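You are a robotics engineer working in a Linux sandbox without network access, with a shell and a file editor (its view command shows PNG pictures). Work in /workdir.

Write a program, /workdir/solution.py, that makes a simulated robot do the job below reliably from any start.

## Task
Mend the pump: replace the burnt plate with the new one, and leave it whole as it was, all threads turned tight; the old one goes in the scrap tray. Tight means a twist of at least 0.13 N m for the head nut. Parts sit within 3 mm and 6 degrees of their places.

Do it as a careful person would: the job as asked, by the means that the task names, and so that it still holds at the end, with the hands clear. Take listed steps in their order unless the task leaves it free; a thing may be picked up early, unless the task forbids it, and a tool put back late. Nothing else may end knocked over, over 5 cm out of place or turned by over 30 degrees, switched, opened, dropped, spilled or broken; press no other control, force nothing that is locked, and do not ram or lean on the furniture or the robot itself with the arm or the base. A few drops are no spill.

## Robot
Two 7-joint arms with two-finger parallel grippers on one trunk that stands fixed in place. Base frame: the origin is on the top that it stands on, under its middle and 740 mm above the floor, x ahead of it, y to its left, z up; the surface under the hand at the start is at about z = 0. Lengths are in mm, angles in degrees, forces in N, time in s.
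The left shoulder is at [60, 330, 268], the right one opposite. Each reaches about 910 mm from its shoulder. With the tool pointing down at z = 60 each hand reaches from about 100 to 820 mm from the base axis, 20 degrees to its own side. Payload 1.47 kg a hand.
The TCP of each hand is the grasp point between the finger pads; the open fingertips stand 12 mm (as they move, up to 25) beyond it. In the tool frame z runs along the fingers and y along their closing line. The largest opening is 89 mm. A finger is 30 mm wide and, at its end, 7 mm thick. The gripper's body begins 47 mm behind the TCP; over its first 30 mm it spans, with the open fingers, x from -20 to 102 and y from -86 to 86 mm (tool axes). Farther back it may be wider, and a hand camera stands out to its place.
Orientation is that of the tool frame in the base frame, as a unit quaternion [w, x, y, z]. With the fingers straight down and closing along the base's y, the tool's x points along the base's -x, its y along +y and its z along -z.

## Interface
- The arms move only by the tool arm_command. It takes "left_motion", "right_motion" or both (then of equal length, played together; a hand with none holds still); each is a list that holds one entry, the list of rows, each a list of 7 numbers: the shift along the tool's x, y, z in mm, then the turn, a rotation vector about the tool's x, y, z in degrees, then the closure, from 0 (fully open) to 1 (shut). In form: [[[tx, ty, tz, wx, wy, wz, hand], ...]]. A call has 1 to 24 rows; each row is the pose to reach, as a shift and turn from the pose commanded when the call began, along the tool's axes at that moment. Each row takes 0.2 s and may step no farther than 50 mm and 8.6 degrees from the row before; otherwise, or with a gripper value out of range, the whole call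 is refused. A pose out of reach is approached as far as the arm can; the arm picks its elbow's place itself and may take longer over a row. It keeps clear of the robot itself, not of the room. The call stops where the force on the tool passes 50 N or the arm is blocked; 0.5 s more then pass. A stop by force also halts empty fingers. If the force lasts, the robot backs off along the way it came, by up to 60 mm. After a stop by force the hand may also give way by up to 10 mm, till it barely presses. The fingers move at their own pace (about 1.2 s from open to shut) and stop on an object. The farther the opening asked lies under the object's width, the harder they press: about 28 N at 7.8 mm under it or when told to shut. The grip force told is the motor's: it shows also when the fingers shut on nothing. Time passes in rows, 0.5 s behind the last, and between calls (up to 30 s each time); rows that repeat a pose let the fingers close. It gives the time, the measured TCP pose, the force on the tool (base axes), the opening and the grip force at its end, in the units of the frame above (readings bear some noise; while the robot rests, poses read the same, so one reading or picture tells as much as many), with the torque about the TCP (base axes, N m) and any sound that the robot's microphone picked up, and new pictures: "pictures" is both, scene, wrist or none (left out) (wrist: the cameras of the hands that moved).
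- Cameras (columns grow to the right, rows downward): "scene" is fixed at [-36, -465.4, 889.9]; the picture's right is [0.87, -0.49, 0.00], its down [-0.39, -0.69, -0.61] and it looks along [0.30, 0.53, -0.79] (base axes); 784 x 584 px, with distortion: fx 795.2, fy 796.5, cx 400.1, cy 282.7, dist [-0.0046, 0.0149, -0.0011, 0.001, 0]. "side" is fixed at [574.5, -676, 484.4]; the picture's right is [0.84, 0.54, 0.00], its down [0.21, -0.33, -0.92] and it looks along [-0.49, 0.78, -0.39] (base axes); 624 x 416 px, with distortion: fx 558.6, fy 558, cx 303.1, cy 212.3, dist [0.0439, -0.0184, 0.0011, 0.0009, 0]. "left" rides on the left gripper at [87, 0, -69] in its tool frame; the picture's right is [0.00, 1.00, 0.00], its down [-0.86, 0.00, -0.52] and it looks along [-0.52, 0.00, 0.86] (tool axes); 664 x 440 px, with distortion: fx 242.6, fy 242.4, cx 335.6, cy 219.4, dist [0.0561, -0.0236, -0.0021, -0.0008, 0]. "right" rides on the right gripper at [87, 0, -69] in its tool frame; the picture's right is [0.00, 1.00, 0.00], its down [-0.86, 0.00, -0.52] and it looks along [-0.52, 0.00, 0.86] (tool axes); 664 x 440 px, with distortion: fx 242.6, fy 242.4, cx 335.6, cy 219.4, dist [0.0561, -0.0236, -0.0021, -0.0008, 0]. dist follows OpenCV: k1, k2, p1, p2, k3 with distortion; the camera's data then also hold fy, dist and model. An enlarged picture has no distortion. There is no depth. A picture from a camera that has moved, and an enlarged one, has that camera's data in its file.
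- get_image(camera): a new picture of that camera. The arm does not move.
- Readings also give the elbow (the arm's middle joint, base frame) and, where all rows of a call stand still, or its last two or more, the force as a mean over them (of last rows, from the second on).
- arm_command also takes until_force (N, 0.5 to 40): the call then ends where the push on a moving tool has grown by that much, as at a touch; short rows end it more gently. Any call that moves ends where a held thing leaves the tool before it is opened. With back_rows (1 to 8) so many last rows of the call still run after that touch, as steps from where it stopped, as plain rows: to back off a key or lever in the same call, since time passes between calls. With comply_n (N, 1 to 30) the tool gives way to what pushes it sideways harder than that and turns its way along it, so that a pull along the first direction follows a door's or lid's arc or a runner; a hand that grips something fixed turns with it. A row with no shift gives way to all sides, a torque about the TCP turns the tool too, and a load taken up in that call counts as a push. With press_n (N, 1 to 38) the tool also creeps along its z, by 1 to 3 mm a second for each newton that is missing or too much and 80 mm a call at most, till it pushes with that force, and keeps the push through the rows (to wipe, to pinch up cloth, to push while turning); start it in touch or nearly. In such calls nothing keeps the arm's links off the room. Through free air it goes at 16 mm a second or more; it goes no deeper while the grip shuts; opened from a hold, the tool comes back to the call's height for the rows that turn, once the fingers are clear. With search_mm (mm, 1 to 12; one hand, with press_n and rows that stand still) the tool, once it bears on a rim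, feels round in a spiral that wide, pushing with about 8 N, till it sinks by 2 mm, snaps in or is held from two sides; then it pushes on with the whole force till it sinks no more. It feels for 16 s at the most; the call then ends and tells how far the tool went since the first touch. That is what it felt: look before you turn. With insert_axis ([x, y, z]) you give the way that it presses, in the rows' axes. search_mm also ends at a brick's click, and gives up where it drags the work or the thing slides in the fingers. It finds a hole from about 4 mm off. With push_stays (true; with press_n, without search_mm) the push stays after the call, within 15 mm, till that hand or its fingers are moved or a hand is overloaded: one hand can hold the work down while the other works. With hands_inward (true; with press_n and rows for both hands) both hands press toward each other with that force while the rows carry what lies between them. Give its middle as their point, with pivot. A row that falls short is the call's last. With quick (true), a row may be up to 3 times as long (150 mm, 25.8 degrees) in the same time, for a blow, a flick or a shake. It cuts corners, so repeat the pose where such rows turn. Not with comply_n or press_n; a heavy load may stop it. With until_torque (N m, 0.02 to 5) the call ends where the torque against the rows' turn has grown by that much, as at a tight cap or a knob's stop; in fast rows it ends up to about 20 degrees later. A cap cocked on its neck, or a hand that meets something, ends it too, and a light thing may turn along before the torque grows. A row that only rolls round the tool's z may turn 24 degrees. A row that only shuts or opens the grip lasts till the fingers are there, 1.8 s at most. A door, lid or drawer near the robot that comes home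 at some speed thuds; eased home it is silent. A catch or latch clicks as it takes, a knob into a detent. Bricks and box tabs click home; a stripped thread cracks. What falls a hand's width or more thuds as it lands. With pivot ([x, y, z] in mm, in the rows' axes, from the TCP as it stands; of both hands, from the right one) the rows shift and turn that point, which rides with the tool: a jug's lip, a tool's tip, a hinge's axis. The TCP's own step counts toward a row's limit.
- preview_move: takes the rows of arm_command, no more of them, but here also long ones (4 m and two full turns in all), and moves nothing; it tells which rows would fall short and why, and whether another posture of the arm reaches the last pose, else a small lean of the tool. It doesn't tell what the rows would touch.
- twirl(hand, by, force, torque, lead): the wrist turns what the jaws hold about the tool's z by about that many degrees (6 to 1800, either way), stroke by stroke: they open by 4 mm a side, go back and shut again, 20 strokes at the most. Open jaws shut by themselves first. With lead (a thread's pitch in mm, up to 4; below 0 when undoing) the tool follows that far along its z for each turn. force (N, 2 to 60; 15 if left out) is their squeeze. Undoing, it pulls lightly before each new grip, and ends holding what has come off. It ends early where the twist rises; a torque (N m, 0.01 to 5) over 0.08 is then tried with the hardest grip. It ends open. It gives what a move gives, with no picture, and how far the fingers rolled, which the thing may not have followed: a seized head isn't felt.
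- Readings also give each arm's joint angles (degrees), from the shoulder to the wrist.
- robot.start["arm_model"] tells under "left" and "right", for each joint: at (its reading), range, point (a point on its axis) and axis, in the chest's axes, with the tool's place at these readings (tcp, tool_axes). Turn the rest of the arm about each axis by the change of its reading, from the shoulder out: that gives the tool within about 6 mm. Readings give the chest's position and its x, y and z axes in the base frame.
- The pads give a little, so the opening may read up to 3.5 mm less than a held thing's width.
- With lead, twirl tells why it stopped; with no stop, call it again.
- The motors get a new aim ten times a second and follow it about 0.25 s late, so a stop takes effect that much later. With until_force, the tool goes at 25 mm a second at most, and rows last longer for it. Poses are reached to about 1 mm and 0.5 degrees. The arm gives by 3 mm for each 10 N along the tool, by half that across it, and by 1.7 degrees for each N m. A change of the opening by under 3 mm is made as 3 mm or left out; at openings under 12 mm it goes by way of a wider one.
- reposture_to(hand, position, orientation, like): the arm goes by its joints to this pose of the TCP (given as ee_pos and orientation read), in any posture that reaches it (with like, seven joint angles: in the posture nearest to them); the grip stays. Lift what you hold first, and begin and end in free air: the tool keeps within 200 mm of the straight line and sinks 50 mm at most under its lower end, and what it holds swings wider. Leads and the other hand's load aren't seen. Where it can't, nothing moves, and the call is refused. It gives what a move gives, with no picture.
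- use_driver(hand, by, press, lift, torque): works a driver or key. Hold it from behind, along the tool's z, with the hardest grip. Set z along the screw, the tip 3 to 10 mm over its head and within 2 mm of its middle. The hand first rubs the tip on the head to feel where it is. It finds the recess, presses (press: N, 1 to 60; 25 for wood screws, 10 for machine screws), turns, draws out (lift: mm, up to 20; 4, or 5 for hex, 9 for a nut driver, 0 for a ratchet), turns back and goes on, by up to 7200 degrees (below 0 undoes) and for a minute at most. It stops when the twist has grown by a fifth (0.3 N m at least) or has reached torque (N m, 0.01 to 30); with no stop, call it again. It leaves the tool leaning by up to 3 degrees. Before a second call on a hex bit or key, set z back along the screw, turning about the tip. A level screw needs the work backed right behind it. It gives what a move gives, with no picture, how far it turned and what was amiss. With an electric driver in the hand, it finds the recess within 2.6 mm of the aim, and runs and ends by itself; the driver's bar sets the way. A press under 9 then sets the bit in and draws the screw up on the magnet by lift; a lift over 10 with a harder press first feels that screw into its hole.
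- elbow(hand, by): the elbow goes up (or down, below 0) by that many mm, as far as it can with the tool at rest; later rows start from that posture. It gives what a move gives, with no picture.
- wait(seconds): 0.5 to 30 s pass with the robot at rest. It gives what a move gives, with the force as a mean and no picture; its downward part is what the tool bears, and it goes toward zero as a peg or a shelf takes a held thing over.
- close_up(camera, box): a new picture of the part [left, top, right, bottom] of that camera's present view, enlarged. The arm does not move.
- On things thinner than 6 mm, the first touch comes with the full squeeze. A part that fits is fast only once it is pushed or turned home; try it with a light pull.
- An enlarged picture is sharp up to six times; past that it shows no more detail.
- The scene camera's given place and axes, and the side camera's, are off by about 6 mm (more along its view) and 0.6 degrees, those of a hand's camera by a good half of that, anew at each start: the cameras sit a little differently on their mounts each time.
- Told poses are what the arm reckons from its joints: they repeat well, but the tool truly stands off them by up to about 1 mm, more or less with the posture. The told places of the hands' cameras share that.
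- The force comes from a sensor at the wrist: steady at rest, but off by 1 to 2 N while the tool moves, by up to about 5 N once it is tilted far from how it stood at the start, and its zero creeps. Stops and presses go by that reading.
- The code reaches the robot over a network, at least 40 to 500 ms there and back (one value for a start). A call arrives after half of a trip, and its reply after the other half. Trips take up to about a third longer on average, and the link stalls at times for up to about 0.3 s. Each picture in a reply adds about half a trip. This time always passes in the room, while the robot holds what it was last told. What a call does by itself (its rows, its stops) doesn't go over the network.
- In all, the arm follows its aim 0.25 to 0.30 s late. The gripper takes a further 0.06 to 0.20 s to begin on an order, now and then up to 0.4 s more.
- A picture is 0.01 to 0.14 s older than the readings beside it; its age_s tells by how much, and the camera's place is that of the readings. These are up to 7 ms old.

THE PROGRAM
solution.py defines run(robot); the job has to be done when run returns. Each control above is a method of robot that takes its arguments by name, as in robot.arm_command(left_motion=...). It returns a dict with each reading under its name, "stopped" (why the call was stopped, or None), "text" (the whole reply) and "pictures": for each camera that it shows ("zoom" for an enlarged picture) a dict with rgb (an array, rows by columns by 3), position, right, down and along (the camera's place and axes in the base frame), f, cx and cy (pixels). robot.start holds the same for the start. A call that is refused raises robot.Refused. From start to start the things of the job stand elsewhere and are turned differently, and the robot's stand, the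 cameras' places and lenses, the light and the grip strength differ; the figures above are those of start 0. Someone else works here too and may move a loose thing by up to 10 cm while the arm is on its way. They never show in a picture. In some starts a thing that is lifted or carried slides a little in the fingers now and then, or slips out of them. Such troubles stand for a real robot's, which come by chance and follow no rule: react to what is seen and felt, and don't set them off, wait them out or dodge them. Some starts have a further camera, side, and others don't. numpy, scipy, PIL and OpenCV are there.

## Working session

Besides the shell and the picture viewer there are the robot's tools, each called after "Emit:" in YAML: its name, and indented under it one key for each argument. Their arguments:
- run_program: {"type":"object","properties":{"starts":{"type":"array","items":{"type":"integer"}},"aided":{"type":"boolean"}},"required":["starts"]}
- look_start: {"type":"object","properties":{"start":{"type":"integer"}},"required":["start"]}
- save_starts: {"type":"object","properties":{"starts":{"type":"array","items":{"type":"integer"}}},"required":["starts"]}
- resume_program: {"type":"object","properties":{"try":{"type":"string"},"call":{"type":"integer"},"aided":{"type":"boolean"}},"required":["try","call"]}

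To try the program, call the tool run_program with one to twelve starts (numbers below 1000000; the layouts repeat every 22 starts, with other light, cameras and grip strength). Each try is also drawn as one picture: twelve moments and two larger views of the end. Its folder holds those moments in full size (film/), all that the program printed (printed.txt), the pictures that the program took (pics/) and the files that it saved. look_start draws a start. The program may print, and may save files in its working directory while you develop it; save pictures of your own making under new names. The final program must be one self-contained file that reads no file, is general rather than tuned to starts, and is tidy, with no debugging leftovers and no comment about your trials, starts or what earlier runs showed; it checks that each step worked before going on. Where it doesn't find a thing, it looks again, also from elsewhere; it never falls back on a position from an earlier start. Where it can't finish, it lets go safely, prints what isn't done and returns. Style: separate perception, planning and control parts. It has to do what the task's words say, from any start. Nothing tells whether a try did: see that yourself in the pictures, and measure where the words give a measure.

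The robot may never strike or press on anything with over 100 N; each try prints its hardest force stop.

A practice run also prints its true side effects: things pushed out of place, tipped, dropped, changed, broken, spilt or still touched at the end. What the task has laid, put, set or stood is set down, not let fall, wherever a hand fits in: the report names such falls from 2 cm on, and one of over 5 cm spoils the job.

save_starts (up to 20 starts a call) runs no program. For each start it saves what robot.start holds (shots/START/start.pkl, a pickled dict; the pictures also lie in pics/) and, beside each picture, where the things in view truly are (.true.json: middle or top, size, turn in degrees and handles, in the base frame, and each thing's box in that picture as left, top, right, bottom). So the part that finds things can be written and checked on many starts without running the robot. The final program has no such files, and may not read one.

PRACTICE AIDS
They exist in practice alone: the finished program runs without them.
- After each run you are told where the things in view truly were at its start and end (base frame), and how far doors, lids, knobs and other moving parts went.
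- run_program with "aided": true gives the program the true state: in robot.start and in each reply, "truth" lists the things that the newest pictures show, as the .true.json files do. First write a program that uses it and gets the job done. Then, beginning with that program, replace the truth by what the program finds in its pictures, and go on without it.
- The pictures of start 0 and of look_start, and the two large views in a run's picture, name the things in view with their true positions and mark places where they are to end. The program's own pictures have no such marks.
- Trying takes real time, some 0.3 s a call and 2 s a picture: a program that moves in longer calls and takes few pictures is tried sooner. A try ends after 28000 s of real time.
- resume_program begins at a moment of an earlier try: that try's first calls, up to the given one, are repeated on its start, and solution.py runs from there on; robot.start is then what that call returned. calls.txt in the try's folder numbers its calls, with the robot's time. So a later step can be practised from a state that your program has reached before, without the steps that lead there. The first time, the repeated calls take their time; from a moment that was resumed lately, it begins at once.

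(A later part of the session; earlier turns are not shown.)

```bash
cd /workdir && cat src/5_job.py | tail -n +421
```

```text
        sag = max(sag, -transform(tool, hand.body)[:, 2].min())
        if (not hand.ease_to(raised(tool, sag + 7.0)) or hand.creep_to(raised(tool, -7.0), force)
                or hand.pose[2, 3] > tool[2, 3] + sag + 4.0 or not hand.holds(part.shape)):
            hand.rise_to(above)
            self.fail_at(hand, tool, 'it did not come to rest at the right height')
        self.release(hand, pose)
        hand.follow([above])

    def release(self, hand, pose):
        hand.load.pose = pose
        hand.set_opening(hand.load.shape.opening)
        hand.load = None

    def set_down(self, hand, part, pose, sag):
        self.lower_and_release(hand, part, pose, self.hold_over(hand, part, pose), sag)
        self.confirm(hand, part)

    def tip_over(self, hand, nut, pose):
        self.lower_and_release(hand, nut, pose, self.hold_over(hand, nut, pose))
        nut.pose = frame((*pose[:2, 3], 0.0))
        self.find_again(hand, nut)

    def put_in_tray(self, hand, part, pose):
        above = self.hold_over(hand, part, pose)
        if not self.confirm(hand, self.tray):
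            return False
        self.lower_and_release(hand, part, pose, above)
        return self.confirm(hand, part)

    def fit(self, hand, part, pose):
        """Threads a flat part onto the four studs and lowers it to its seat."""
        above = self.hold_over(hand, part, pose)
        entry = STUD_TOP - pose[2, 3]
        for shift in FEELING_STEPS:
            shifted = frame((*shift, 0.0)) @ pose
            tool = shifted @ hand.grip
            if hand.ease_to(raised(tool, entry + 4.0)) and hand.creep_to(raised(tool, entry - 7.0)):
                break
            hand.follow([raised(hand.pose, 4.0)])
        else:
            hand.follow([above])
            self.fail_at(hand, tool, 'it did not go onto the studs')
        self.lower_and_release(hand, part, shifted, above)
        part.pose, part.fitted = pose, True
        return self.confirm(hand, part)

    # --- Nuts -----------------------------------------------------------------------------------------

    def regrip(self, hand, nut, twist):
        """Lets go of a nut on its stud, turns back to a twist and grips it again."""
        if hand.stuck_at is None:
            hand.turn(self.planner.nut_grip(nut), hand.twist - twist, opening=NUT.opening)
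        if hand.stuck_at is not None:
            raise Setback('the arm cannot turn so far')
        step = step_between(hand.pose, self.planner.on_nut(nut, twist))
        hand.play([step, [*step, NUT.width - SQUEEZE]])
        self.check_nut(hand, nut)

    def check_nut(self, hand, nut):
        if not hand.holds(NUT):
            hand.set_opening(NUT.opening)
            nut.fitted, nut.lost = False, True
            raise Setback('the jaws did not close on it')

    def unscrew(self, nut):
        """Undoes a nut stroke by stroke, lifts it off and returns the hand."""
        hand, grip = self.call_up(), self.planner.nut_grip(nut)
        low, high = self.planner.sweep(nut)
        hand.opening = NUT.opening
        self.go(hand, raised(self.planner.on_nut(nut, (low + high) / 2), 55.0))
        if not self.confirm(hand, nut):
            return None
        hand.turn(grip, hand.twist - low)
        tool = self.planner.on_nut(nut, low)
        hand.follow([raised(tool, 25.0)])
        if not hand.ease_to(tool):
            self.fail_at(hand, tool, 'the hand met something on its way down')
        slack_force, thread_end = hand.read('force'), NUT_SEAT + NUT_RISE
        for _ in range(math.ceil(10 * 360 / (high - low))):
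            # A nut that has dropped onto its stud does not turn back until it has been turned on a little.
            run_up = 40.0 * (nut.pose[2, 3] > thread_end - 1.5)
            self.regrip(hand, nut, low + run_up)
            if run_up:
                hand.turn(grip, run_up, 8.0)
            hand.turn(grip, low - high, lead=THREAD_PITCH)
            rise = THREAD_PITCH * (hand.twist - low - run_up) / 360
            nut.pose = raised(nut.pose, min(rise, thread_end - nut.pose[2, 3]))
            if nut.pose[2, 3] > NUT_SEAT + 6.0 and not hand.is_held_down(slack_force):
                nut.pose = frame(nut.pose[:3, 3], yaw_of(hand.pose))
                self.lift(hand, nut, grip)
                return hand
        raise Setback('it does not come off')

    def screw_on(self, hand, nut):
        """Starts a held nut on its stud, runs it down and tightens it."""
        low, high = self.planner.sweep(nut)
        start = raised(nut.seat, NUT_RISE)
        heading = azimuth(hand.side, start[:3, 3]) + high
        pose = frame(start[:3, 3], heading - yaw_of(hand.grip))
        for shift in FEELING_STEPS:
            above = self.hold_over(hand, nut, pose)
            tool = frame((*shift, 0.0)) @ pose @ hand.grip
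            hand.ease_to(raised(tool, 6.0))
            slack_force = hand.read('force')
            hand.creep_to(raised(tool, -4.0))
            hand.turn(hand.grip, min(high - low, 120), 8.0, THREAD_PITCH, until_torque=SNUG)
            if hand.is_held_down(slack_force):
                break
            hand.rise_to(above)
        else:
            self.fail_at(hand, tool, 'its thread did not catch')
        self.release(hand, frame(start[:3, 3], yaw_of(hand.pose)))
        nut.pose, nut.fitted = raised(nut.pose, -THREAD_PITCH * (high - hand.twist) / 360), True
        self.run_down(hand, nut, low, high)
        hand.set_opening(NUT.opening)
        hand.follow([raised(hand.pose, 45.0)])
        hand.raise_elbow()
        return True

    def run_down(self, hand, nut, low, high):
        """With open jaws round a nut on its stud: turns it on, stroke by stroke, till it is tight on its seat."""
        grip, slack_torque = self.planner.nut_grip(nut), hand.read('torque')[2]
        stops = 0
        for _ in range(math.ceil(10 * 360 / (high - low))):
            flats = yaw_of(nut.pose) - azimuth(hand.side, nut.pose[:3, 3])
            self.regrip(hand, nut, high + 10 - (high + 10 - flats) % 60)
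            stopped = False
            while not stopped and hand.stuck_at is None and hand.twist > low + 6:
                before, near_seat = hand.twist, nut.pose[2, 3] < NUT_SEAT + 2.5
                stopped = hand.turn(grip, min(before - low, 120 if near_seat else 240), 5.0 if near_seat else 24.0,
                                    THREAD_PITCH, until_torque=SNUG)
                height = max(NUT_SEAT, nut.pose[2, 3] - THREAD_PITCH * (before - hand.twist) / 360)
                nut.pose = frame((*nut.pose[:2, 3], height), yaw_of(hand.pose))
            if stopped and near_seat and self.tighten(hand, nut, slack_torque):
                return
            stops += stopped
            if stops == 4:
                break
        raise Setback('it does not get tight on its seat')

    def tighten(self, hand, nut, slack_torque):
        """Turns a snug nut on in small steps, reading the torque at rest; tells whether it is tight."""
        grip = self.planner.nut_grip(nut)
        readings, torque = [0.0, 0.0], 0.0
        while torque < FULL_TORQUE and len(readings) < 14:
            hand.play([step_between(grip, frame(yaw=-1.5) @ grip)] * 3)
            readings.append(hand.read('torque')[2] - slack_torque)
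            torque = max(torque, np.mean(readings[-3:]))
        if torque >= TIGHT:
            print(f'The {nut.name} is tight at {torque:.2f} N m.')
        elif hand.read('width') < NUT.width + 0.8:
            nut.pose = frame(nut.pose[:3, 3], yaw_of(hand.pose))
        return torque >= TIGHT


def run(robot):
    job = Job(robot)
    try:
        job.mend()
        print('The pump is mended, and the burnt plate is in the scrap tray.')
    except (Setback, robot.Refused) as trouble:
        print(f'Not done. Gave up while {job.stage}: {trouble}.')
    try:
        job.leave()
    except (Setback, robot.Refused) as trouble:
        print(f'The hands could not be taken clear: {trouble}.')
```

```bash
cd /workdir && cat src/4_control.py
```

```text
# ======================================================================================================
# Control
# ======================================================================================================

MOST_ROWS = 24
SIDEWAYS_GIVE = 0.15  # of the arm, in mm for each N
SQUEEZE = 9.0         # how far under a part's width the jaws are told to close


class Setback(Exception):
    """A step did not work out; it may be tried again."""


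class Hand:
    """One arm with its gripper and camera."""

    def __init__(self, robot, side):
        self.robot, self.side = robot, side
        self.readings = robot.start
        self.opening = FULL_OPENING       # as last asked
        self.load = None                  # the part between the jaws
        self.grip = None                  # the tool's pose in that part's frame
        self.stuck_at = None              # a pose that the arm has just failed to reach
        self.stride = 30.0                # in free air, in mm for each row
        self.mounting = np.zeros(6)
        self.calibrated = False
        self.lens = View(robot.start['pictures'][side], self.pose, self.opening, self.mounting)

    def read(self, name):
        return self.readings[f'{self.side}_{name}']

    @property
    def pose(self):
        pose = frame(self.read('ee_pos'))
        pose[:3, :3] = Rotation.from_quat(np.roll(self.read('orientation'), -1)).as_matrix()
        return pose

    @property
    def twist(self):
        """Like twist_of, but counted the way round in which the wrist is wound."""
        angles = self.read('joint angles')
        wound = OUTWARD[self.side] * (angles[4] + angles[6])
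        return wound + wrap(twist_of(self.side, self.pose) - wound)

    @property
    def wrist_is_flipped(self):
        """Whether the wrist has gone over into its mirror posture, in which it soon meets its limits."""
        return abs(self.read('joint angles')[4]) > 135.0

    @property
    def load_pose(self):
        return self.pose @ np.linalg.inv(self.grip)

    @property
    def body(self):
        """Points that fill the hand and the underside of its load, in the tool frame."""
        if self.load is None:
            return gripper_points(self.opening)
        return np.vstack([gripper_points(self.load.shape.width),
                          transform(np.linalg.inv(self.grip), self.load.shape.underside)])

    def holds(self, shape):
        return -4.0 < self.read('width') - shape.width < 4.0

    def check_load(self):
        if self.load and not self.holds(self.load.shape):
            raise Setback(f'the {self.load.name} has slipped out')

    def motion(self, steps):
        """The argument for steps; a step's seventh number, where it has one, is a new opening."""
        rows = []
        for step in steps:
            self.opening = step[6] if len(step) > 6 else self.opening
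            rows.append([float(value) for value in (*step[:6], 1.0 - self.opening / FULL_OPENING)])
        return {f'{self.side}_motion': [rows]}

    def play(self, steps, **options):
        """Runs steps from the present pose; returns whether they were stopped."""
        self.readings = self.robot.arm_command(**self.motion(steps), **options)
        return bool(self.readings['stopped'])

    def set_opening(self, opening):
        self.play([[0, 0, 0, 0, 0, 0, opening]])

    def follow(self, poses, stride=30.0, **options):
        """Moves through poses in rows of at most stride mm; returns whether it was stopped."""
        poses = list(poses)
        while poses:
            start = last = self.pose
            steps = []
            while poses and len(steps) < MOST_ROWS:
                step = step_between(last, poses[0])
                count = math.ceil(max(np.linalg.norm(step[:3]) / stride, np.linalg.norm(step[3:]) / 8.0))
                last = poses.pop(0) if count <= 1 else last @ step_pose(step / count)
                steps.append(step_between(start, last))
            if self.play(steps, **options):
                return True
            miss = step_between(self.pose, last)
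            if np.linalg.norm(miss[:3]) > 7.0 or np.linalg.norm(miss[3:]) > 4.0:
                self.stuck_at = last
                raise Setback('the arm fell short of a pose')
        return False

    def travel(self, route):
        """Follows a route through free air, and keeps the elbow up. After a bump it goes more slowly."""
        for first in range(0, len(route), 20):
            stopped = self.follow(route[first:first + 20], self.stride)
            if not stopped:
                self.raise_elbow()
            self.check_load()
            if stopped:
                self.stuck_at, self.stride = route[-1], 10.0
                raise Setback('the arm was stopped on its way')

    def raise_elbow(self):
        self.readings = self.robot.elbow(hand=self.side, by=300)

    def reposture(self, goal, joint_angles):
        """Swings by the joints to a pose, in the posture that is nearest to the given one."""
        orientation = np.roll(Rotation.from_matrix(goal[:3, :3]).as_quat(), 1)
        self.readings = self.robot.reposture_to(hand=self.side, position=goal[:3, 3].tolist(),
                                                orientation=orientation.tolist(), like=list(joint_angles))
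        self.stuck_at = None

    def check_reach(self, poses):
        steps = [step_between(self.pose, pose) for pose in poses]
        for before, step in zip(steps, steps[1:]):
            other_way = step[3:] * (1.0 - 360.0 / max(np.linalg.norm(step[3:]), 1e-6))
            step[3:] = min((step[3:], other_way), key=lambda turn: math.dist(turn, before[3:]))
        reply = self.robot.preview_move(**self.motion(steps))
        if 'fall short' in reply['text']:
            self.stuck_at = poses[-1]
            raise Setback('the arm cannot reach there')

    def line_up(self, goal):
        """Moves level to straight over a goal, provided that the arm can go on down to it."""
        above = raised(goal, self.pose[2, 3] - goal[2, 3])
        self.check_reach([above, goal])
        self.follow([above])

    def rise_to(self, pose):
        """Moves straight up to the height of a pose."""
        self.follow([raised(self.pose, pose[2, 3] - self.pose[2, 3])])

    def ease_to(self, goal, force=8.0):
        """Moves with care; returns whether it got there without a touch."""
        return not self.follow([goal], 10.0, until_force=force)

    def creep_to(self, goal, force=4.0):
        """Like ease_to, but so slowly that a touch is a gentle one."""
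        return not self.follow([goal], 1.5, until_force=force)

    def turn(self, grip, angle, rate=24.0, lead=0.0, opening=None, **options):
        """Turns about the upright axis of the part that a grip is on, clockwise from above.

        It sinks by lead for each whole turn; an opening is set first. Returns whether the turn was stopped.
        """
        rate = rate if np.allclose(grip[:3, 2], (0.0, 0.0, -1.0)) else min(rate, 8.0)
        angles = np.linspace(0.0, angle, max(1, math.ceil(abs(angle) / rate)) + 1)[1:]
        steps = [step_between(grip, frame((0.0, 0.0, -lead * turned / 360), -turned) @ grip) for turned in angles]
        goal = self.twist - angle
        stopped = self.play([[0, 0, 0, 0, 0, 0, opening]] * bool(opening) + steps, **options)
        if not stopped and abs(self.twist - goal) > 5.0:
            self.stuck_at = self.pose
        return stopped

    def is_held_down(self, slack_force):
        """Pulls lightly on what the jaws hold. If it resists, the pull is taken off; if not, it stays lifted."""
        start = self.pose
        side_load = np.subtract(self.read('force'), slack_force) @ start[:3, :2]
        self.play([[*(SIDEWAYS_GIVE * side_load), -1.5, 0, 0, 0]] * 2)
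        resists = self.read('force')[2] < slack_force[2] - 1.5 or not self.creep_to(raised(start, 7.0))
        if resists:
            self.play([[0, 0, 1.5, 0, 0, 0]])
        return resists

    def view(self, picture):
        load = self.load and transform(self.load_pose, self.load.shape.outline)
        return View(picture, self.pose, self.read('width'), self.mounting, load)

    def look(self):
        return self.view(self.robot.get_image(camera=self.side)['pictures'][self.side])

    def close_up(self, points):
        """An enlarged view of the place where the points are."""
        box = self.lens.box_round(transform(self.lens.tool @ np.linalg.inv(self.pose), points))
        return self.view(self.robot.close_up(camera=self.side, box=box)['pictures']['zoom'])
```

Emit:
run_program:
  starts: [132,133,134,138,139,142,143,145,147,150,151,153]

```text
start 132: the program ran to its end; ended at 1382 s after 705 calls; force stops 0; side effects: none; picture: runs/037_start132/film.png
truly, at the start (base frame, mm): new plate middle [184.0, -221.0, 5.0], turned -135.0 degrees; finned cylinder head middle [200.0, -70.0, 106.0], turned -90.0 degrees; red air shroud middle [200.0, -70.0, 133.0], turned -90.0 degrees; head nut middle [167.0, -23.0, 133.0], turned -90.0 degrees; head nut middle [233.0, -23.0, 133.0], turned -90.0 degrees; head nut middle [167.0, -117.0, 133.0], turned -90.0 degrees; head nut middle [233.0, -117.0, 133.0], turned -90.0 degrees; burnt plate middle [200.0, -70.0, 85.0], turned -90.0 degrees; scrap top [213.0, 283.0, 4.0], turned -104.0 degrees; pump leaflet middle [468.0, 98.0, 133.0], turned -78.0 degrees; scrap tray middle [213.0, 283.0, 11.0], turned -104.0 degrees
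truly, at the end (base frame, mm): new plate middle [199.0, -71.0, 85.0], turned -90.0 degrees; finned cylinder head middle [199.0, -71.0, 106.0], turned -90.0 degrees; red air shroud middle [199.0, -71.0, 133.0], turned -90.0 degrees; head nut middle [167.0, -23.0, 133.0], turned 91.0 degrees; head nut middle [233.0, -23.0, 133.0], turned 96.0 degrees; head nut middle [167.0, -117.0, 133.0], turned 28.0 degrees; head nut middle [233.0, -117.0, 133.0], turned 18.0 degrees; burnt plate middle [219.0, 267.0, 9.0], turned -104.0 degrees; scrap top [213.0, 283.0, 4.0], turned -104.0 degrees
The first nut is tight at 0.25 N m.
The second nut is tight at 0.21 N m.
The third nut is tight at 0.22 N m.
The fourth nut is tight at 0.20 N m.
The pump is mended, and the burnt plate is in the scrap tray.

start 133: the program ran to its end; ended at 1653 s after 746 calls; force stops 0; side effects: none; picture: runs/037_start133/film.png
truly, at the start (base frame, mm): new plate middle [104.0, -653.0, 5.0], turned -36.0 degrees; finned cylinder head middle [200.0, -470.0, 106.0], turned -90.0 degrees; red air shroud middle [200.0, -470.0, 133.0], turned -90.0 degrees; head nut middle [167.0, -423.0, 133.0], turned -90.0 degrees; head nut middle [233.0, -423.0, 133.0], turned -90.0 degrees; head nut middle [167.0, -517.0, 133.0], turned -90.0 degrees; head nut middle [233.0, -517.0, 133.0], turned -90.0 degrees; burnt plate middle [200.0, -470.0, 85.0], turned -90.0 degrees; scrap top [170.0, -162.0, 4.0], turned -80.0 degrees; red-handled valve middle [266.0, 39.0, 38.0], turned -90.0 degrees; push-in coupler middle [272.0, 93.0, 40.0], turned -90.0 degrees; push-in gauge middle [217.0, 39.0, 32.0], turned -90.0 degrees; push-in coupler middle [272.0, 147.0, 40.0], turned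 -90.0 degrees; white flow valve middle [211.0, 93.0, 35.0], turned -90.0 degrees; red-handled valve middle [266.0, 201.0, 38.0], turned -90.0 degrees; bronze silencer middle [162.0, 39.0, 36.0], turned -90.0 degrees
truly, at the end (base frame, mm): new plate middle [200.0, -470.0, 85.0], turned -90.0 degrees; finned cylinder head middle [200.0, -471.0, 106.0], turned -90.0 degrees; red air shroud middle [200.0, -470.0, 133.0], turned -90.0 degrees; head nut middle [167.0, -423.0, 133.0], turned -38.0 degrees; head nut middle [233.0, -423.0, 133.0], turned -6.0 degrees; head nut middle [167.0, -517.0, 133.0], turned -53.0 degrees; head nut middle [233.0, -517.0, 133.0], turned 39.0 degrees; burnt plate middle [175.0, -161.0, 9.0], turned 102.0 degrees; scrap top [170.0, -162.0, 4.0], turned -80.0 degrees
The first nut is tight at 0.23 N m.
The second nut is tight at 0.21 N m.
The third nut is tight at 0.23 N m.
The fourth nut is tight at 0.22 N m.
The pump is mended, and the burnt plate is in the scrap tray.

start 134: the program ran to its end; ended at 1613 s after 798 calls; force stops 0; side effects: none; picture: runs/037_start134/film.png
truly, at the start (base frame, mm): new plate middle [138.0, -533.0, 5.0], turned -85.0 degrees; finned cylinder head middle [250.0, -420.0, 106.0], turned -90.0 degrees; red air shroud middle [250.0, -420.0, 133.0], turned -90.0 degrees; head nut middle [217.0, -373.0, 133.0], turned -90.0 degrees; head nut middle [283.0, -373.0, 133.0], turned -90.0 degrees; head nut middle [217.0, -467.0, 133.0], turned -90.0 degrees; head nut middle [283.0, -467.0, 133.0], turned -90.0 degrees; burnt plate middle [250.0, -420.0, 85.0], turned -90.0 degrees; scrap top [191.0, -170.0, 4.0], turned -57.0 degrees; red-handled valve middle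 [315.0, 89.0, 38.0], turned -90.0 degrees; push-in gauge middle [267.0, 89.0, 32.0], turned -90.0 degrees; bronze silencer middle [212.0, 89.0, 36.0], turned -90.0 degrees; push-in coupler middle [322.0, 143.0, 40.0], turned -90.0 degrees; pump leaflet middle [508.0, -234.0, 133.0], turned -93.0 degrees; white flow valve middle [261.0, 143.0, 35.0], turned -90.0 degrees; scrap tray middle [191.0, -170.0, 11.0], turned -57.0 degrees
truly, at the end (base frame, mm): new plate middle [250.0, -420.0, 85.0], turned -90.0 degrees; finned cylinder head middle [251.0, -420.0, 106.0], turned -90.0 degrees; red air shroud middle [250.0, -420.0, 133.0], turned -90.0 degrees; head nut middle [217.0, -373.0, 133.0], turned -50.0 degrees; head nut middle [283.0, -373.0, 133.0], turned 12.0 degrees; head nut middle [217.0, -467.0, 133.0], turned 44.0 degrees; head nut middle [283.0, -467.0, 133.0], turned 55.0 degrees; burnt plate middle [190.0, -169.0, 9.0], turned 124.0 degrees; scrap top [191.0, -170.0, 4.0], turned -57.0 degrees
While bringing the burnt plate to the scrap tray: the burnt plate has slipped out.
Looking for the burnt plate.
While bringing the shroud to its seat: the shroud has slipped out.
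Looking for the shroud.
The first nut is tight at 0.21 N m.
The second nut is tight at 0.21 N m.
The third nut is tight at 0.21 N m.
The fourth nut is tight at 0.23 N m.
The pump is mended, and the burnt plate is in the scrap tray.

start 138: the program ran to its end; ended at 1499 s after 734 calls; force stops 0; side effects: none; picture: runs/037_start138/film.png
truly, at the start (base frame, mm): new plate middle [101.0, -196.0, 5.0], turned 127.0 degrees; finned cylinder head middle [200.0, -70.0, 106.0], turned -90.0 degrees; red air shroud middle [200.0, -70.0, 133.0], turned -90.0 degrees; head nut middle [167.0, -23.0, 133.0], turned -90.0 degrees; head nut middle [233.0, -23.0, 133.0], turned -90.0 degrees; head nut middle [167.0, -117.0, 133.0], turned -90.0 degrees; head nut middle [233.0, -117.0, 133.0], turned -90.0 degrees; burnt plate middle [200.0, -70.0, 85.0], turned -90.0 degrees; scrap top [83.0, 155.0, 4.0], turned -101.0 degrees; pump leaflet middle [573.0, -24.0, 133.0], turned -91.0 degrees; scrap tray middle [83.0, 155.0, 11.0], turned -101.0 degrees
truly, at the end (base frame, mm): new plate middle [200.0, -71.0, 85.0], turned -90.0 degrees; finned cylinder head middle [201.0, -71.0, 106.0], turned -90.0 degrees; red air shroud middle [200.0, -71.0, 133.0], turned -90.0 degrees; head nut middle [167.0, -23.0, 133.0], turned 31.0 degrees; head nut middle [233.0, -23.0, 133.0], turned 141.0 degrees; head nut middle [167.0, -117.0, 133.0], turned 26.0 degrees; head nut middle [233.0, -117.0, 133.0], turned 15.0 degrees; burnt plate middle [89.0, 142.0, 9.0], turned -102.0 degrees; scrap top [83.0, 155.0, 4.0], turned -101.0 degrees
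truly, parts that move: small parts box lid turns from 0 (shut) to 150 (open) degrees: -0 at the start, -0 to -0 on the way, -0 at the end
While bringing the third nut aside: the third nut has slipped out.
Looking for the third nut.
While bringing the shroud aside: the shroud has slipped out.
Looking for the shroud.
The first nut is tight at 0.24 N m.
The second nut is tight at 0.22 N m.
The third nut is tight at 0.23 N m.
The fourth nut is tight at 0.24 N m.
The pump is mended, and the burnt plate is in the scrap tray.

start 139: the program ran to its end; ended at 1528 s after 740 calls; force stops 0; side effects: none; picture: runs/037_start139/film.png
truly, at the start (base frame, mm): new plate middle [320.0, -645.0, 5.0], turned 104.0 degrees; finned cylinder head middle [200.0, -470.0, 106.0], turned -90.0 degrees; red air shroud middle [200.0, -470.0, 133.0], turned -90.0 degrees; head nut middle [167.0, -423.0, 133.0], turned -90.0 degrees; head nut middle [233.0, -423.0, 133.0], turned -90.0 degrees; head nut middle [167.0, -517.0, 133.0], turned -90.0 degrees; head nut middle [233.0, -517.0, 133.0], turned -90.0 degrees; burnt plate middle [200.0, -470.0, 85.0], turned -90.0 degrees; scrap top [182.0, -203.0, 4.0], turned -89.0 degrees; red-handled valve middle [266.0, 39.0, 38.0], turned -90.0 degrees; push-in gauge middle [217.0, 39.0, 32.0], turned -90.0 degrees; push-in coupler middle [272.0, 93.0, 40.0], turned -90.0 degrees; white flow valve middle [211.0, 93.0, 35.0], turned -90.0 degrees; bronze silencer middle [162.0, 39.0, 36.0], turned -90.0 degrees; push-in coupler middle [272.0, 147.0, 40.0], turned -90.0 degrees; pump leaflet middle [520.0, -257.0, 133.0], turned -106.0 degrees
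truly, at the end (base frame, mm): new plate middle [200.0, -470.0, 85.0], turned 90.0 degrees; finned cylinder head middle [201.0, -470.0, 106.0], turned -90.0 degrees; red air shroud middle [201.0, -470.0, 133.0], turned -90.0 degrees; head nut middle [167.0, -423.0, 133.0], turned -87.0 degrees; head nut middle [233.0, -423.0, 133.0], turned -7.0 degrees; head nut middle [167.0, -517.0, 133.0], turned 24.0 degrees; head nut middle [233.0, -517.0, 133.0], turned 99.0 degrees; burnt plate middle [184.0, -200.0, 9.0], turned 89.0 degrees; scrap top [182.0, -203.0, 4.0], turned -89.0 degrees
The first nut is tight at 0.21 N m.
The second nut is tight at 0.21 N m.
The third nut is tight at 0.25 N m.
The fourth nut is tight at 0.22 N m.
The pump is mended, and the burnt plate is in the scrap tray.

start 142: the program ran to its end; ended at 1638 s after 807 calls; force stops 0; side effects: none; picture: runs/037_start142/film.png
truly, at the start (base frame, mm): new plate middle [197.0, -367.0, 5.0], turned 64.0 degrees; finned cylinder head middle [250.0, -220.0, 106.0], turned -90.0 degrees; red air shroud middle [250.0, -220.0, 133.0], turned -90.0 degrees; head nut middle [217.0, -173.0, 133.0], turned -90.0 degrees; head nut middle [283.0, -173.0, 133.0], turned -90.0 degrees; head nut middle [217.0, -267.0, 133.0], turned -90.0 degrees; head nut middle [283.0, -267.0, 133.0], turned -90.0 degrees; burnt plate middle [250.0, -220.0, 85.0], turned -90.0 degrees; scrap top [228.0, 115.0, 4.0], turned -113.0 degrees; pump leaflet middle [546.0, -66.0, 133.0], turned -103.0 degrees; scrap tray middle [228.0, 115.0, 11.0], turned -113.0 degrees
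truly, at the end (base frame, mm): new plate middle [250.0, -219.0, 85.0], turned 90.0 degrees; finned cylinder head middle [250.0, -220.0, 106.0], turned -90.0 degrees; red air shroud middle [250.0, -220.0, 133.0], turned -90.0 degrees; head nut middle [217.0, -173.0, 133.0], turned 9.0 degrees; head nut middle [283.0, -173.0, 133.0], turned 0.0 degrees; head nut middle [217.0, -267.0, 133.0], turned -73.0 degrees; head nut middle [283.0, -267.0, 133.0], turned 40.0 degrees; burnt plate middle [229.0, 114.0, 9.0], turned -114.0 degrees; scrap top [228.0, 115.0, 4.0], turned -113.0 degrees
While bringing the shroud aside: the shroud has slipped out.
Looking for the shroud.
While bringing the shroud aside: the shroud has slipped out.
Looking for the shroud.
While bringing the cylinder head to its seat: the hand met something on its way down.
Looking for the cylinder head.
The first nut is tight at 0.21 N m.
The second nut is tight at 0.21 N m.
The third nut is tight at 0.23 N m.
The fourth nut is tight at 0.22 N m.
The pump is mended, and the burnt plate is in the scrap tray.

start 143: the program ran to its end; ended at 822 s after 331 calls; force stops 0; side effects: none; picture: runs/037_start143/film.png
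truly, at the start (base frame, mm): new plate middle [257.0, -471.0, 5.0], turned 38.0 degrees; finned cylinder head middle [250.0, -270.0, 106.0], turned -90.0 degrees; red air shroud middle [250.0, -270.0, 133.0], turned -90.0 degrees; head nut middle [217.0, -223.0, 133.0], turned -90.0 degrees; head nut middle [283.0, -223.0, 133.0], turned -90.0 degrees; head nut middle [217.0, -317.0, 133.0], turned -90.0 degrees; head nut middle [283.0, -317.0, 133.0], turned -90.0 degrees; burnt plate middle [250.0, -270.0, 85.0], turned -90.0 degrees; scrap top [207.0, 92.0, 4.0], turned -125.0 degrees; pump leaflet middle [507.0, -66.0, 133.0], turned -107.0 degrees; scrap tray middle [207.0, 92.0, 11.0], turned -125.0 degrees; red-handled valve middle [316.0, 239.0, 38.0], turned -90.0 degrees; push-in gauge middle [267.0, 239.0, 32.0], turned -90.0 degrees
truly, at the end (base frame, mm): new plate middle [257.0, -471.0, 5.0], turned 38.0 degrees; finned cylinder head middle [250.0, -270.0, 106.0], turned -90.0 degrees; red air shroud middle [250.0, -270.0, 133.0], turned -90.0 degrees; head nut middle [323.0, -106.0, 8.0], turned -90.0 degrees; head nut middle [384.0, -345.0, 8.0], turned -90.0 degrees; head nut middle [160.0, -118.0, 8.0], turned -105.0 degrees; head nut middle [370.0, -405.0, 8.0], turned -91.0 degrees; burnt plate middle [250.0, -270.0, 85.0], turned -90.0 degrees; scrap top [207.0, 92.0, 4.0], turned -125.0 degrees
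While bringing the fourth nut aside: it did not come to rest at the right height.
Looking for the fourth nut.
While bringing the fourth nut aside: no hand can get at it.
While bringing the fourth nut aside: no hand can get at it.
While bringing the fourth nut aside: no hand can get at it.
While bringing the fourth nut aside: no hand can get at it.
While bringing the fourth nut aside: no hand can get at it.
While bringing the fourth nut aside: no hand can get at it.
While bringing the fourth nut aside: no hand can get at it.
While bringing the fourth nut aside: no hand can get at it.
While bringing the fourth nut aside: no hand can get at it.
While bringing the fourth nut aside: no hand can get at it.
While bringing the fourth nut aside: no hand can get at it.
While bringing the fourth nut aside: no hand can get at it.
While bringing the fourth nut aside: no hand can get at it.
While bringing the fourth nut aside: no hand can get at it.
While bringing the fourth nut aside: no hand can get at it.
While bringing the fourth nut aside: no hand can get at it.
While bringing the fourth nut aside: no hand can get at it.
While bringing the fourth nut aside: no hand can get at it.
While bringing the fourth nut aside: no hand can get at it.
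Not done. Gave up while bringing the fourth nut aside: it did not work after several tries.

start 145: the program ran to its end; ended at 1680 s after 749 calls; force stops 0; side effects: none; picture: runs/037_start145/film.png
truly, at the start (base frame, mm): new plate middle [368.0, -191.0, 5.0], turned -58.0 degrees; finned cylinder head middle [250.0, -220.0, 106.0], turned -90.0 degrees; red air shroud middle [250.0, -220.0, 133.0], turned -90.0 degrees; head nut middle [217.0, -173.0, 133.0], turned -90.0 degrees; head nut middle [283.0, -173.0, 133.0], turned -90.0 degrees; head nut middle [217.0, -267.0, 133.0], turned -90.0 degrees; head nut middle [283.0, -267.0, 133.0], turned -90.0 degrees; burnt plate middle [250.0, -220.0, 85.0], turned -90.0 degrees; scrap top [167.0, 55.0, 4.0], turned -106.0 degrees; pump leaflet middle [573.0, -77.0, 133.0], turned -88.0 degrees; red-handled valve middle [316.0, 289.0, 38.0], turned -90.0 degrees; scrap tray middle [167.0, 55.0, 11.0], turned -106.0 degrees
truly, at the end (base frame, mm): new plate middle [250.0, -221.0, 85.0], turned 90.0 degrees; finned cylinder head middle [250.0, -220.0, 106.0], turned -90.0 degrees; red air shroud middle [250.0, -220.0, 133.0], turned -90.0 degrees; head nut middle [217.0, -173.0, 133.0], turned 11.0 degrees; head nut middle [283.0, -173.0, 133.0], turned -8.0 degrees; head nut middle [217.0, -267.0, 133.0], turned -72.0 degrees; head nut middle [283.0, -267.0, 133.0], turned 45.0 degrees; burnt plate middle [170.0, 52.0, 9.0], turned -108.0 degrees; scrap top [167.0, 55.0, 4.0], turned -106.0 degrees
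While bringing the third nut aside: the third nut has slipped out.
Looking for the third nut.
While bringing the cylinder head to its seat: it has slid in the fingers.
The first nut is tight at 0.20 N m.
The second nut is tight at 0.22 N m.
The third nut is tight at 0.26 N m.
The fourth nut is tight at 0.20 N m.
The pump is mended, and the burnt plate is in the scrap tray.

start 147: the program ran to its end; ended at 1299 s after 686 calls; force stops 0; side effects: none; picture: runs/037_start147/film.png
truly, at the start (base frame, mm): new plate middle [338.0, -218.0, 5.0], turned -2.0 degrees; finned cylinder head middle [200.0, -70.0, 106.0], turned -90.0 degrees; red air shroud middle [200.0, -70.0, 133.0], turned -90.0 degrees; head nut middle [167.0, -23.0, 133.0], turned -90.0 degrees; head nut middle [233.0, -23.0, 133.0], turned -90.0 degrees; head nut middle [167.0, -117.0, 133.0], turned -90.0 degrees; head nut middle [233.0, -117.0, 133.0], turned -90.0 degrees; burnt plate middle [200.0, -70.0, 85.0], turned -90.0 degrees; scrap top [217.0, 152.0, 4.0], turned -92.0 degrees; pump leaflet middle [559.0, 41.0, 133.0], turned -94.0 degrees; scrap tray middle [217.0, 152.0, 11.0], turned -92.0 degrees
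truly, at the end (base frame, mm): new plate middle [199.0, -70.0, 85.0], turned 90.0 degrees; finned cylinder head middle [200.0, -70.0, 106.0], turned -91.0 degrees; red air shroud middle [200.0, -71.0, 133.0], turned -90.0 degrees; head nut middle [167.0, -23.0, 133.0], turned -86.0 degrees; head nut middle [233.0, -23.0, 133.0], turned 36.0 degrees; head nut middle [167.0, -117.0, 133.0], turned 29.0 degrees; head nut middle [233.0, -117.0, 133.0], turned 16.0 degrees; burnt plate middle [223.0, 154.0, 9.0], turned -96.0 degrees; scrap top [217.0, 152.0, 4.0], turned -92.0 degrees
truly, parts that move: small parts box lid turns from 0 (shut) to 150 (open) degrees: -0 at the start, -0 to -0 on the way, -0 at the end
The first nut is tight at 0.21 N m.
The second nut is tight at 0.26 N m.
The third nut is tight at 0.21 N m.
The fourth nut is tight at 0.20 N m.
The pump is mended, and the burnt plate is in the scrap tray.

start 150: the program ran to its end; ended at 1335 s after 707 calls; force stops 0; side effects: none; picture: runs/037_start150/film.png
truly, at the start (base frame, mm): new plate middle [113.0, -213.0, 5.0], turned -176.0 degrees; finned cylinder head middle [200.0, -70.0, 106.0], turned -90.0 degrees; red air shroud middle [200.0, -70.0, 133.0], turned -90.0 degrees; head nut middle [167.0, -23.0, 133.0], turned -90.0 degrees; head nut middle [233.0, -23.0, 133.0], turned -90.0 degrees; head nut middle [167.0, -117.0, 133.0], turned -90.0 degrees; head nut middle [233.0, -117.0, 133.0], turned -90.0 degrees; burnt plate middle [200.0, -70.0, 85.0], turned -90.0 degrees; scrap top [258.0, 245.0, 4.0], turned -116.0 degrees; pump leaflet middle [571.0, -38.0, 133.0], turned -89.0 degrees; scrap tray middle [258.0, 245.0, 11.0], turned -116.0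 degrees
truly, at the end (base frame, mm): new plate middle [199.0, -70.0, 85.0], turned -90.0 degrees; finned cylinder head middle [200.0, -70.0, 106.0], turned -89.0 degrees; red air shroud middle [200.0, -70.0, 133.0], turned -89.0 degrees; head nut middle [167.0, -23.0, 133.0], turned 96.0 degrees; head nut middle [233.0, -23.0, 133.0], turned 23.0 degrees; head nut middle [167.0, -117.0, 133.0], turned 26.0 degrees; head nut middle [233.0, -117.0, 133.0], turned 14.0 degrees; burnt plate middle [257.0, 244.0, 9.0], turned -114.0 degrees; scrap top [258.0, 245.0, 4.0], turned -116.0 degrees
truly, parts that move: small parts box lid turns from 0 (shut) to 150 (open) degrees: -0 at the start, -0 to -0 on the way, -0 at the end
While bringing the cylinder head aside: it has slid in the fingers.
The first nut is tight at 0.20 N m.
The second nut is tight at 0.21 N m.
The third nut is tight at 0.23 N m.
The fourth nut is tight at 0.25 N m.
The pump is mended, and the burnt plate is in the scrap tray.

start 151: the program ran to its end; ended at 1620 s after 838 calls; force stops 0; side effects: none; picture: runs/037_start151/film.png
truly, at the start (base frame, mm): new plate middle [272.0, -396.0, 5.0], turned 25.0 degrees; finned cylinder head middle [250.0, -220.0, 106.0], turned -90.0 degrees; red air shroud middle [250.0, -220.0, 133.0], turned -90.0 degrees; head nut middle [217.0, -173.0, 133.0], turned -90.0 degrees; head nut middle [283.0, -173.0, 133.0], turned -90.0 degrees; head nut middle [217.0, -267.0, 133.0], turned -90.0 degrees; head nut middle [283.0, -267.0, 133.0], turned -90.0 degrees; burnt plate middle [250.0, -220.0, 85.0], turned -90.0 degrees; scrap top [173.0, 144.0, 4.0], turned -127.0 degrees; pump leaflet middle [524.0, -110.0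, 133.0], turned -90.0 degrees
truly, at the end (base frame, mm): new plate middle [251.0, -220.0, 85.0], turned 90.0 degrees; finned cylinder head middle [251.0, -220.0, 106.0], turned -90.0 degrees; red air shroud middle [250.0, -220.0, 133.0], turned -90.0 degrees; head nut middle [217.0, -173.0, 133.0], turned 9.0 degrees; head nut middle [283.0, -173.0, 133.0], turned -3.0 degrees; head nut middle [217.0, -267.0, 133.0], turned -71.0 degrees; head nut middle [283.0, -267.0, 133.0], turned -139.0 degrees; burnt plate middle [172.0, 142.0, 9.0], turned -128.0 degrees; scrap top [173.0, 144.0, 4.0], turned -127.0 degrees
While bringing the second nut aside: the second nut has slipped out.
Looking for the second nut.
While bringing the shroud aside: the shroud has slipped out.
Looking for the shroud.
While bringing the new plate to its seat: the new plate has slipped out.
Looking for the new plate.
The first nut is tight at 0.21 N m.
The second nut is tight at 0.21 N m.
The third nut is tight at 0.23 N m.
The fourth nut is tight at 0.22 N m.
The pump is mended, and the burnt plate is in the scrap tray.

start 153: the program ran to its end; ended at 1967 s after 848 calls; force stops 0; side effects: none; picture: runs/037_start153/film.png
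truly, at the start (base frame, mm): new plate middle [79.0, -189.0, 5.0], turned 48.0 degrees; finned cylinder head middle [200.0, -220.0, 106.0], turned -90.0 degrees; red air shroud middle [200.0, -220.0, 133.0], turned -90.0 degrees; head nut middle [167.0, -173.0, 133.0], turned -90.0 degrees; head nut middle [233.0, -173.0, 133.0], turned -90.0 degrees; head nut middle [167.0, -267.0, 133.0], turned -90.0 degrees; head nut middle [233.0, -267.0, 133.0], turned -90.0 degrees; burnt plate middle [200.0, -220.0, 85.0], turned -90.0 degrees; scrap top [251.0, 125.0, 4.0], turned -70.0 degrees; pump leaflet middle [528.0, -222.0, 133.0], turned -81.0 degrees; scrap tray middle [251.0, 125.0, 11.0], turned -70.0 degrees
truly, at the end (base frame, mm): new plate middle [201.0, -220.0, 85.0], turned 90.0 degrees; finned cylinder head middle [201.0, -221.0, 106.0], turned -90.0 degrees; red air shroud middle [200.0, -220.0, 133.0], turned -90.0 degrees; head nut middle [167.0, -173.0, 133.0], turned 17.0 degrees; head nut middle [233.0, -173.0, 133.0], turned 4.0 degrees; head nut middle [167.0, -267.0, 133.0], turned -83.0 degrees; head nut middle [233.0, -267.0, 133.0], turned -73.0 degrees; burnt plate middle [257.0, 124.0, 9.0], turned -72.0 degrees; scrap top [251.0, 125.0, 4.0], turned -70.0 degrees
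While bringing the cylinder head to its seat: the cylinder head has slipped out.
Looking for the cylinder head.
While bringing the cylinder head to its seat: the hand met something on its way down.
Looking for the cylinder head.
The first nut is tight at 0.21 N m.
The second nut is tight at 0.21 N m.
While bringing the third nut to its seat: the third nut has slipped out.
Looking for the third nut.
The third nut is tight at 0.22 N m.
The fourth nut is tight at 0.20 N m.
The pump is mended, and the burnt plate is in the scrap tray.
```

```bash
cd /workdir && cp solution.py solution_v037.py && cp -r src src_v037 && tail -60 runs/037_start143/calls.txt | cut -c1-220; ls runs/037_start143/pics | tail -30
```

```text
272 654.5 s arm_command
273 658.8 s arm_command
274 660.8 s arm_command
275 664.8 s arm_command
276 666.2 s arm_command
277 667.3 s arm_command
278 671.7 s arm_command
279 673.7 s arm_command
280 677.6 s arm_command
281 679.0 s arm_command
282 680.2 s arm_command
283 685.1 s arm_command
284 687.3 s arm_command
285 691.3 s arm_command
286 692.7 s arm_command
287 693.8 s arm_command
288 698.2 s arm_command
289 700.0 s arm_command
290 704.0 s arm_command
291 705.4 s arm_command
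292 706.5 s arm_command
293 710.9 s arm_command
294 712.7 s arm_command
295 716.7 s arm_command
296 718.0 s arm_command
297 719.2 s arm_command
298 722.8 s arm_command
299 724.6 s arm_command
300 726.5 s arm_command
301 730.5 s arm_command
302 731.9 s arm_command
303 733.1 s arm_command
304 736.6 s arm_command
305 738.4 s arm_command
306 740.4 s arm_command
307 744.3 s arm_command
308 745.7 s arm_command
309 747.5 s arm_command
310 750.4 s arm_command
311 751.7 s elbow
312 752.1 s close_up
313 753.4 s preview_move
314 757.4 s arm_command
315 759.0 s elbow
316 759.4 s close_up
317 760.4 s preview_move
318 761.6 s arm_command
319 764.9 s arm_command
320 766.3 s arm_command
321 769.7 s arm_command
322 771.0 s elbow
323 771.4 s close_up
324 772.2 s close_up
325 774.0 s close_up
326 809.2 s arm_command
327 810.6 s elbow
328 816.4 s arm_command
329 818.1 s elbow
330 819.9 s arm_command
331 821.5 s elbow
135_zoom.json
135_zoom.png
139_zoom.json
139_zoom.png
191_zoom.json
191_zoom.png
196_zoom.json
196_zoom.png
203_zoom.json
203_zoom.png
206_zoom.json
206_zoom.png
259_zoom.json
259_zoom.png
265_zoom.json
265_zoom.png
272_zoom.json
272_zoom.png
275_zoom.json
275_zoom.png
361_zoom.json
361_zoom.png
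365_zoom.json
365_zoom.png
373_zoom.json
373_zoom.png
374_zoom.json
374_zoom.png
375_zoom.json
375_zoom.png
```

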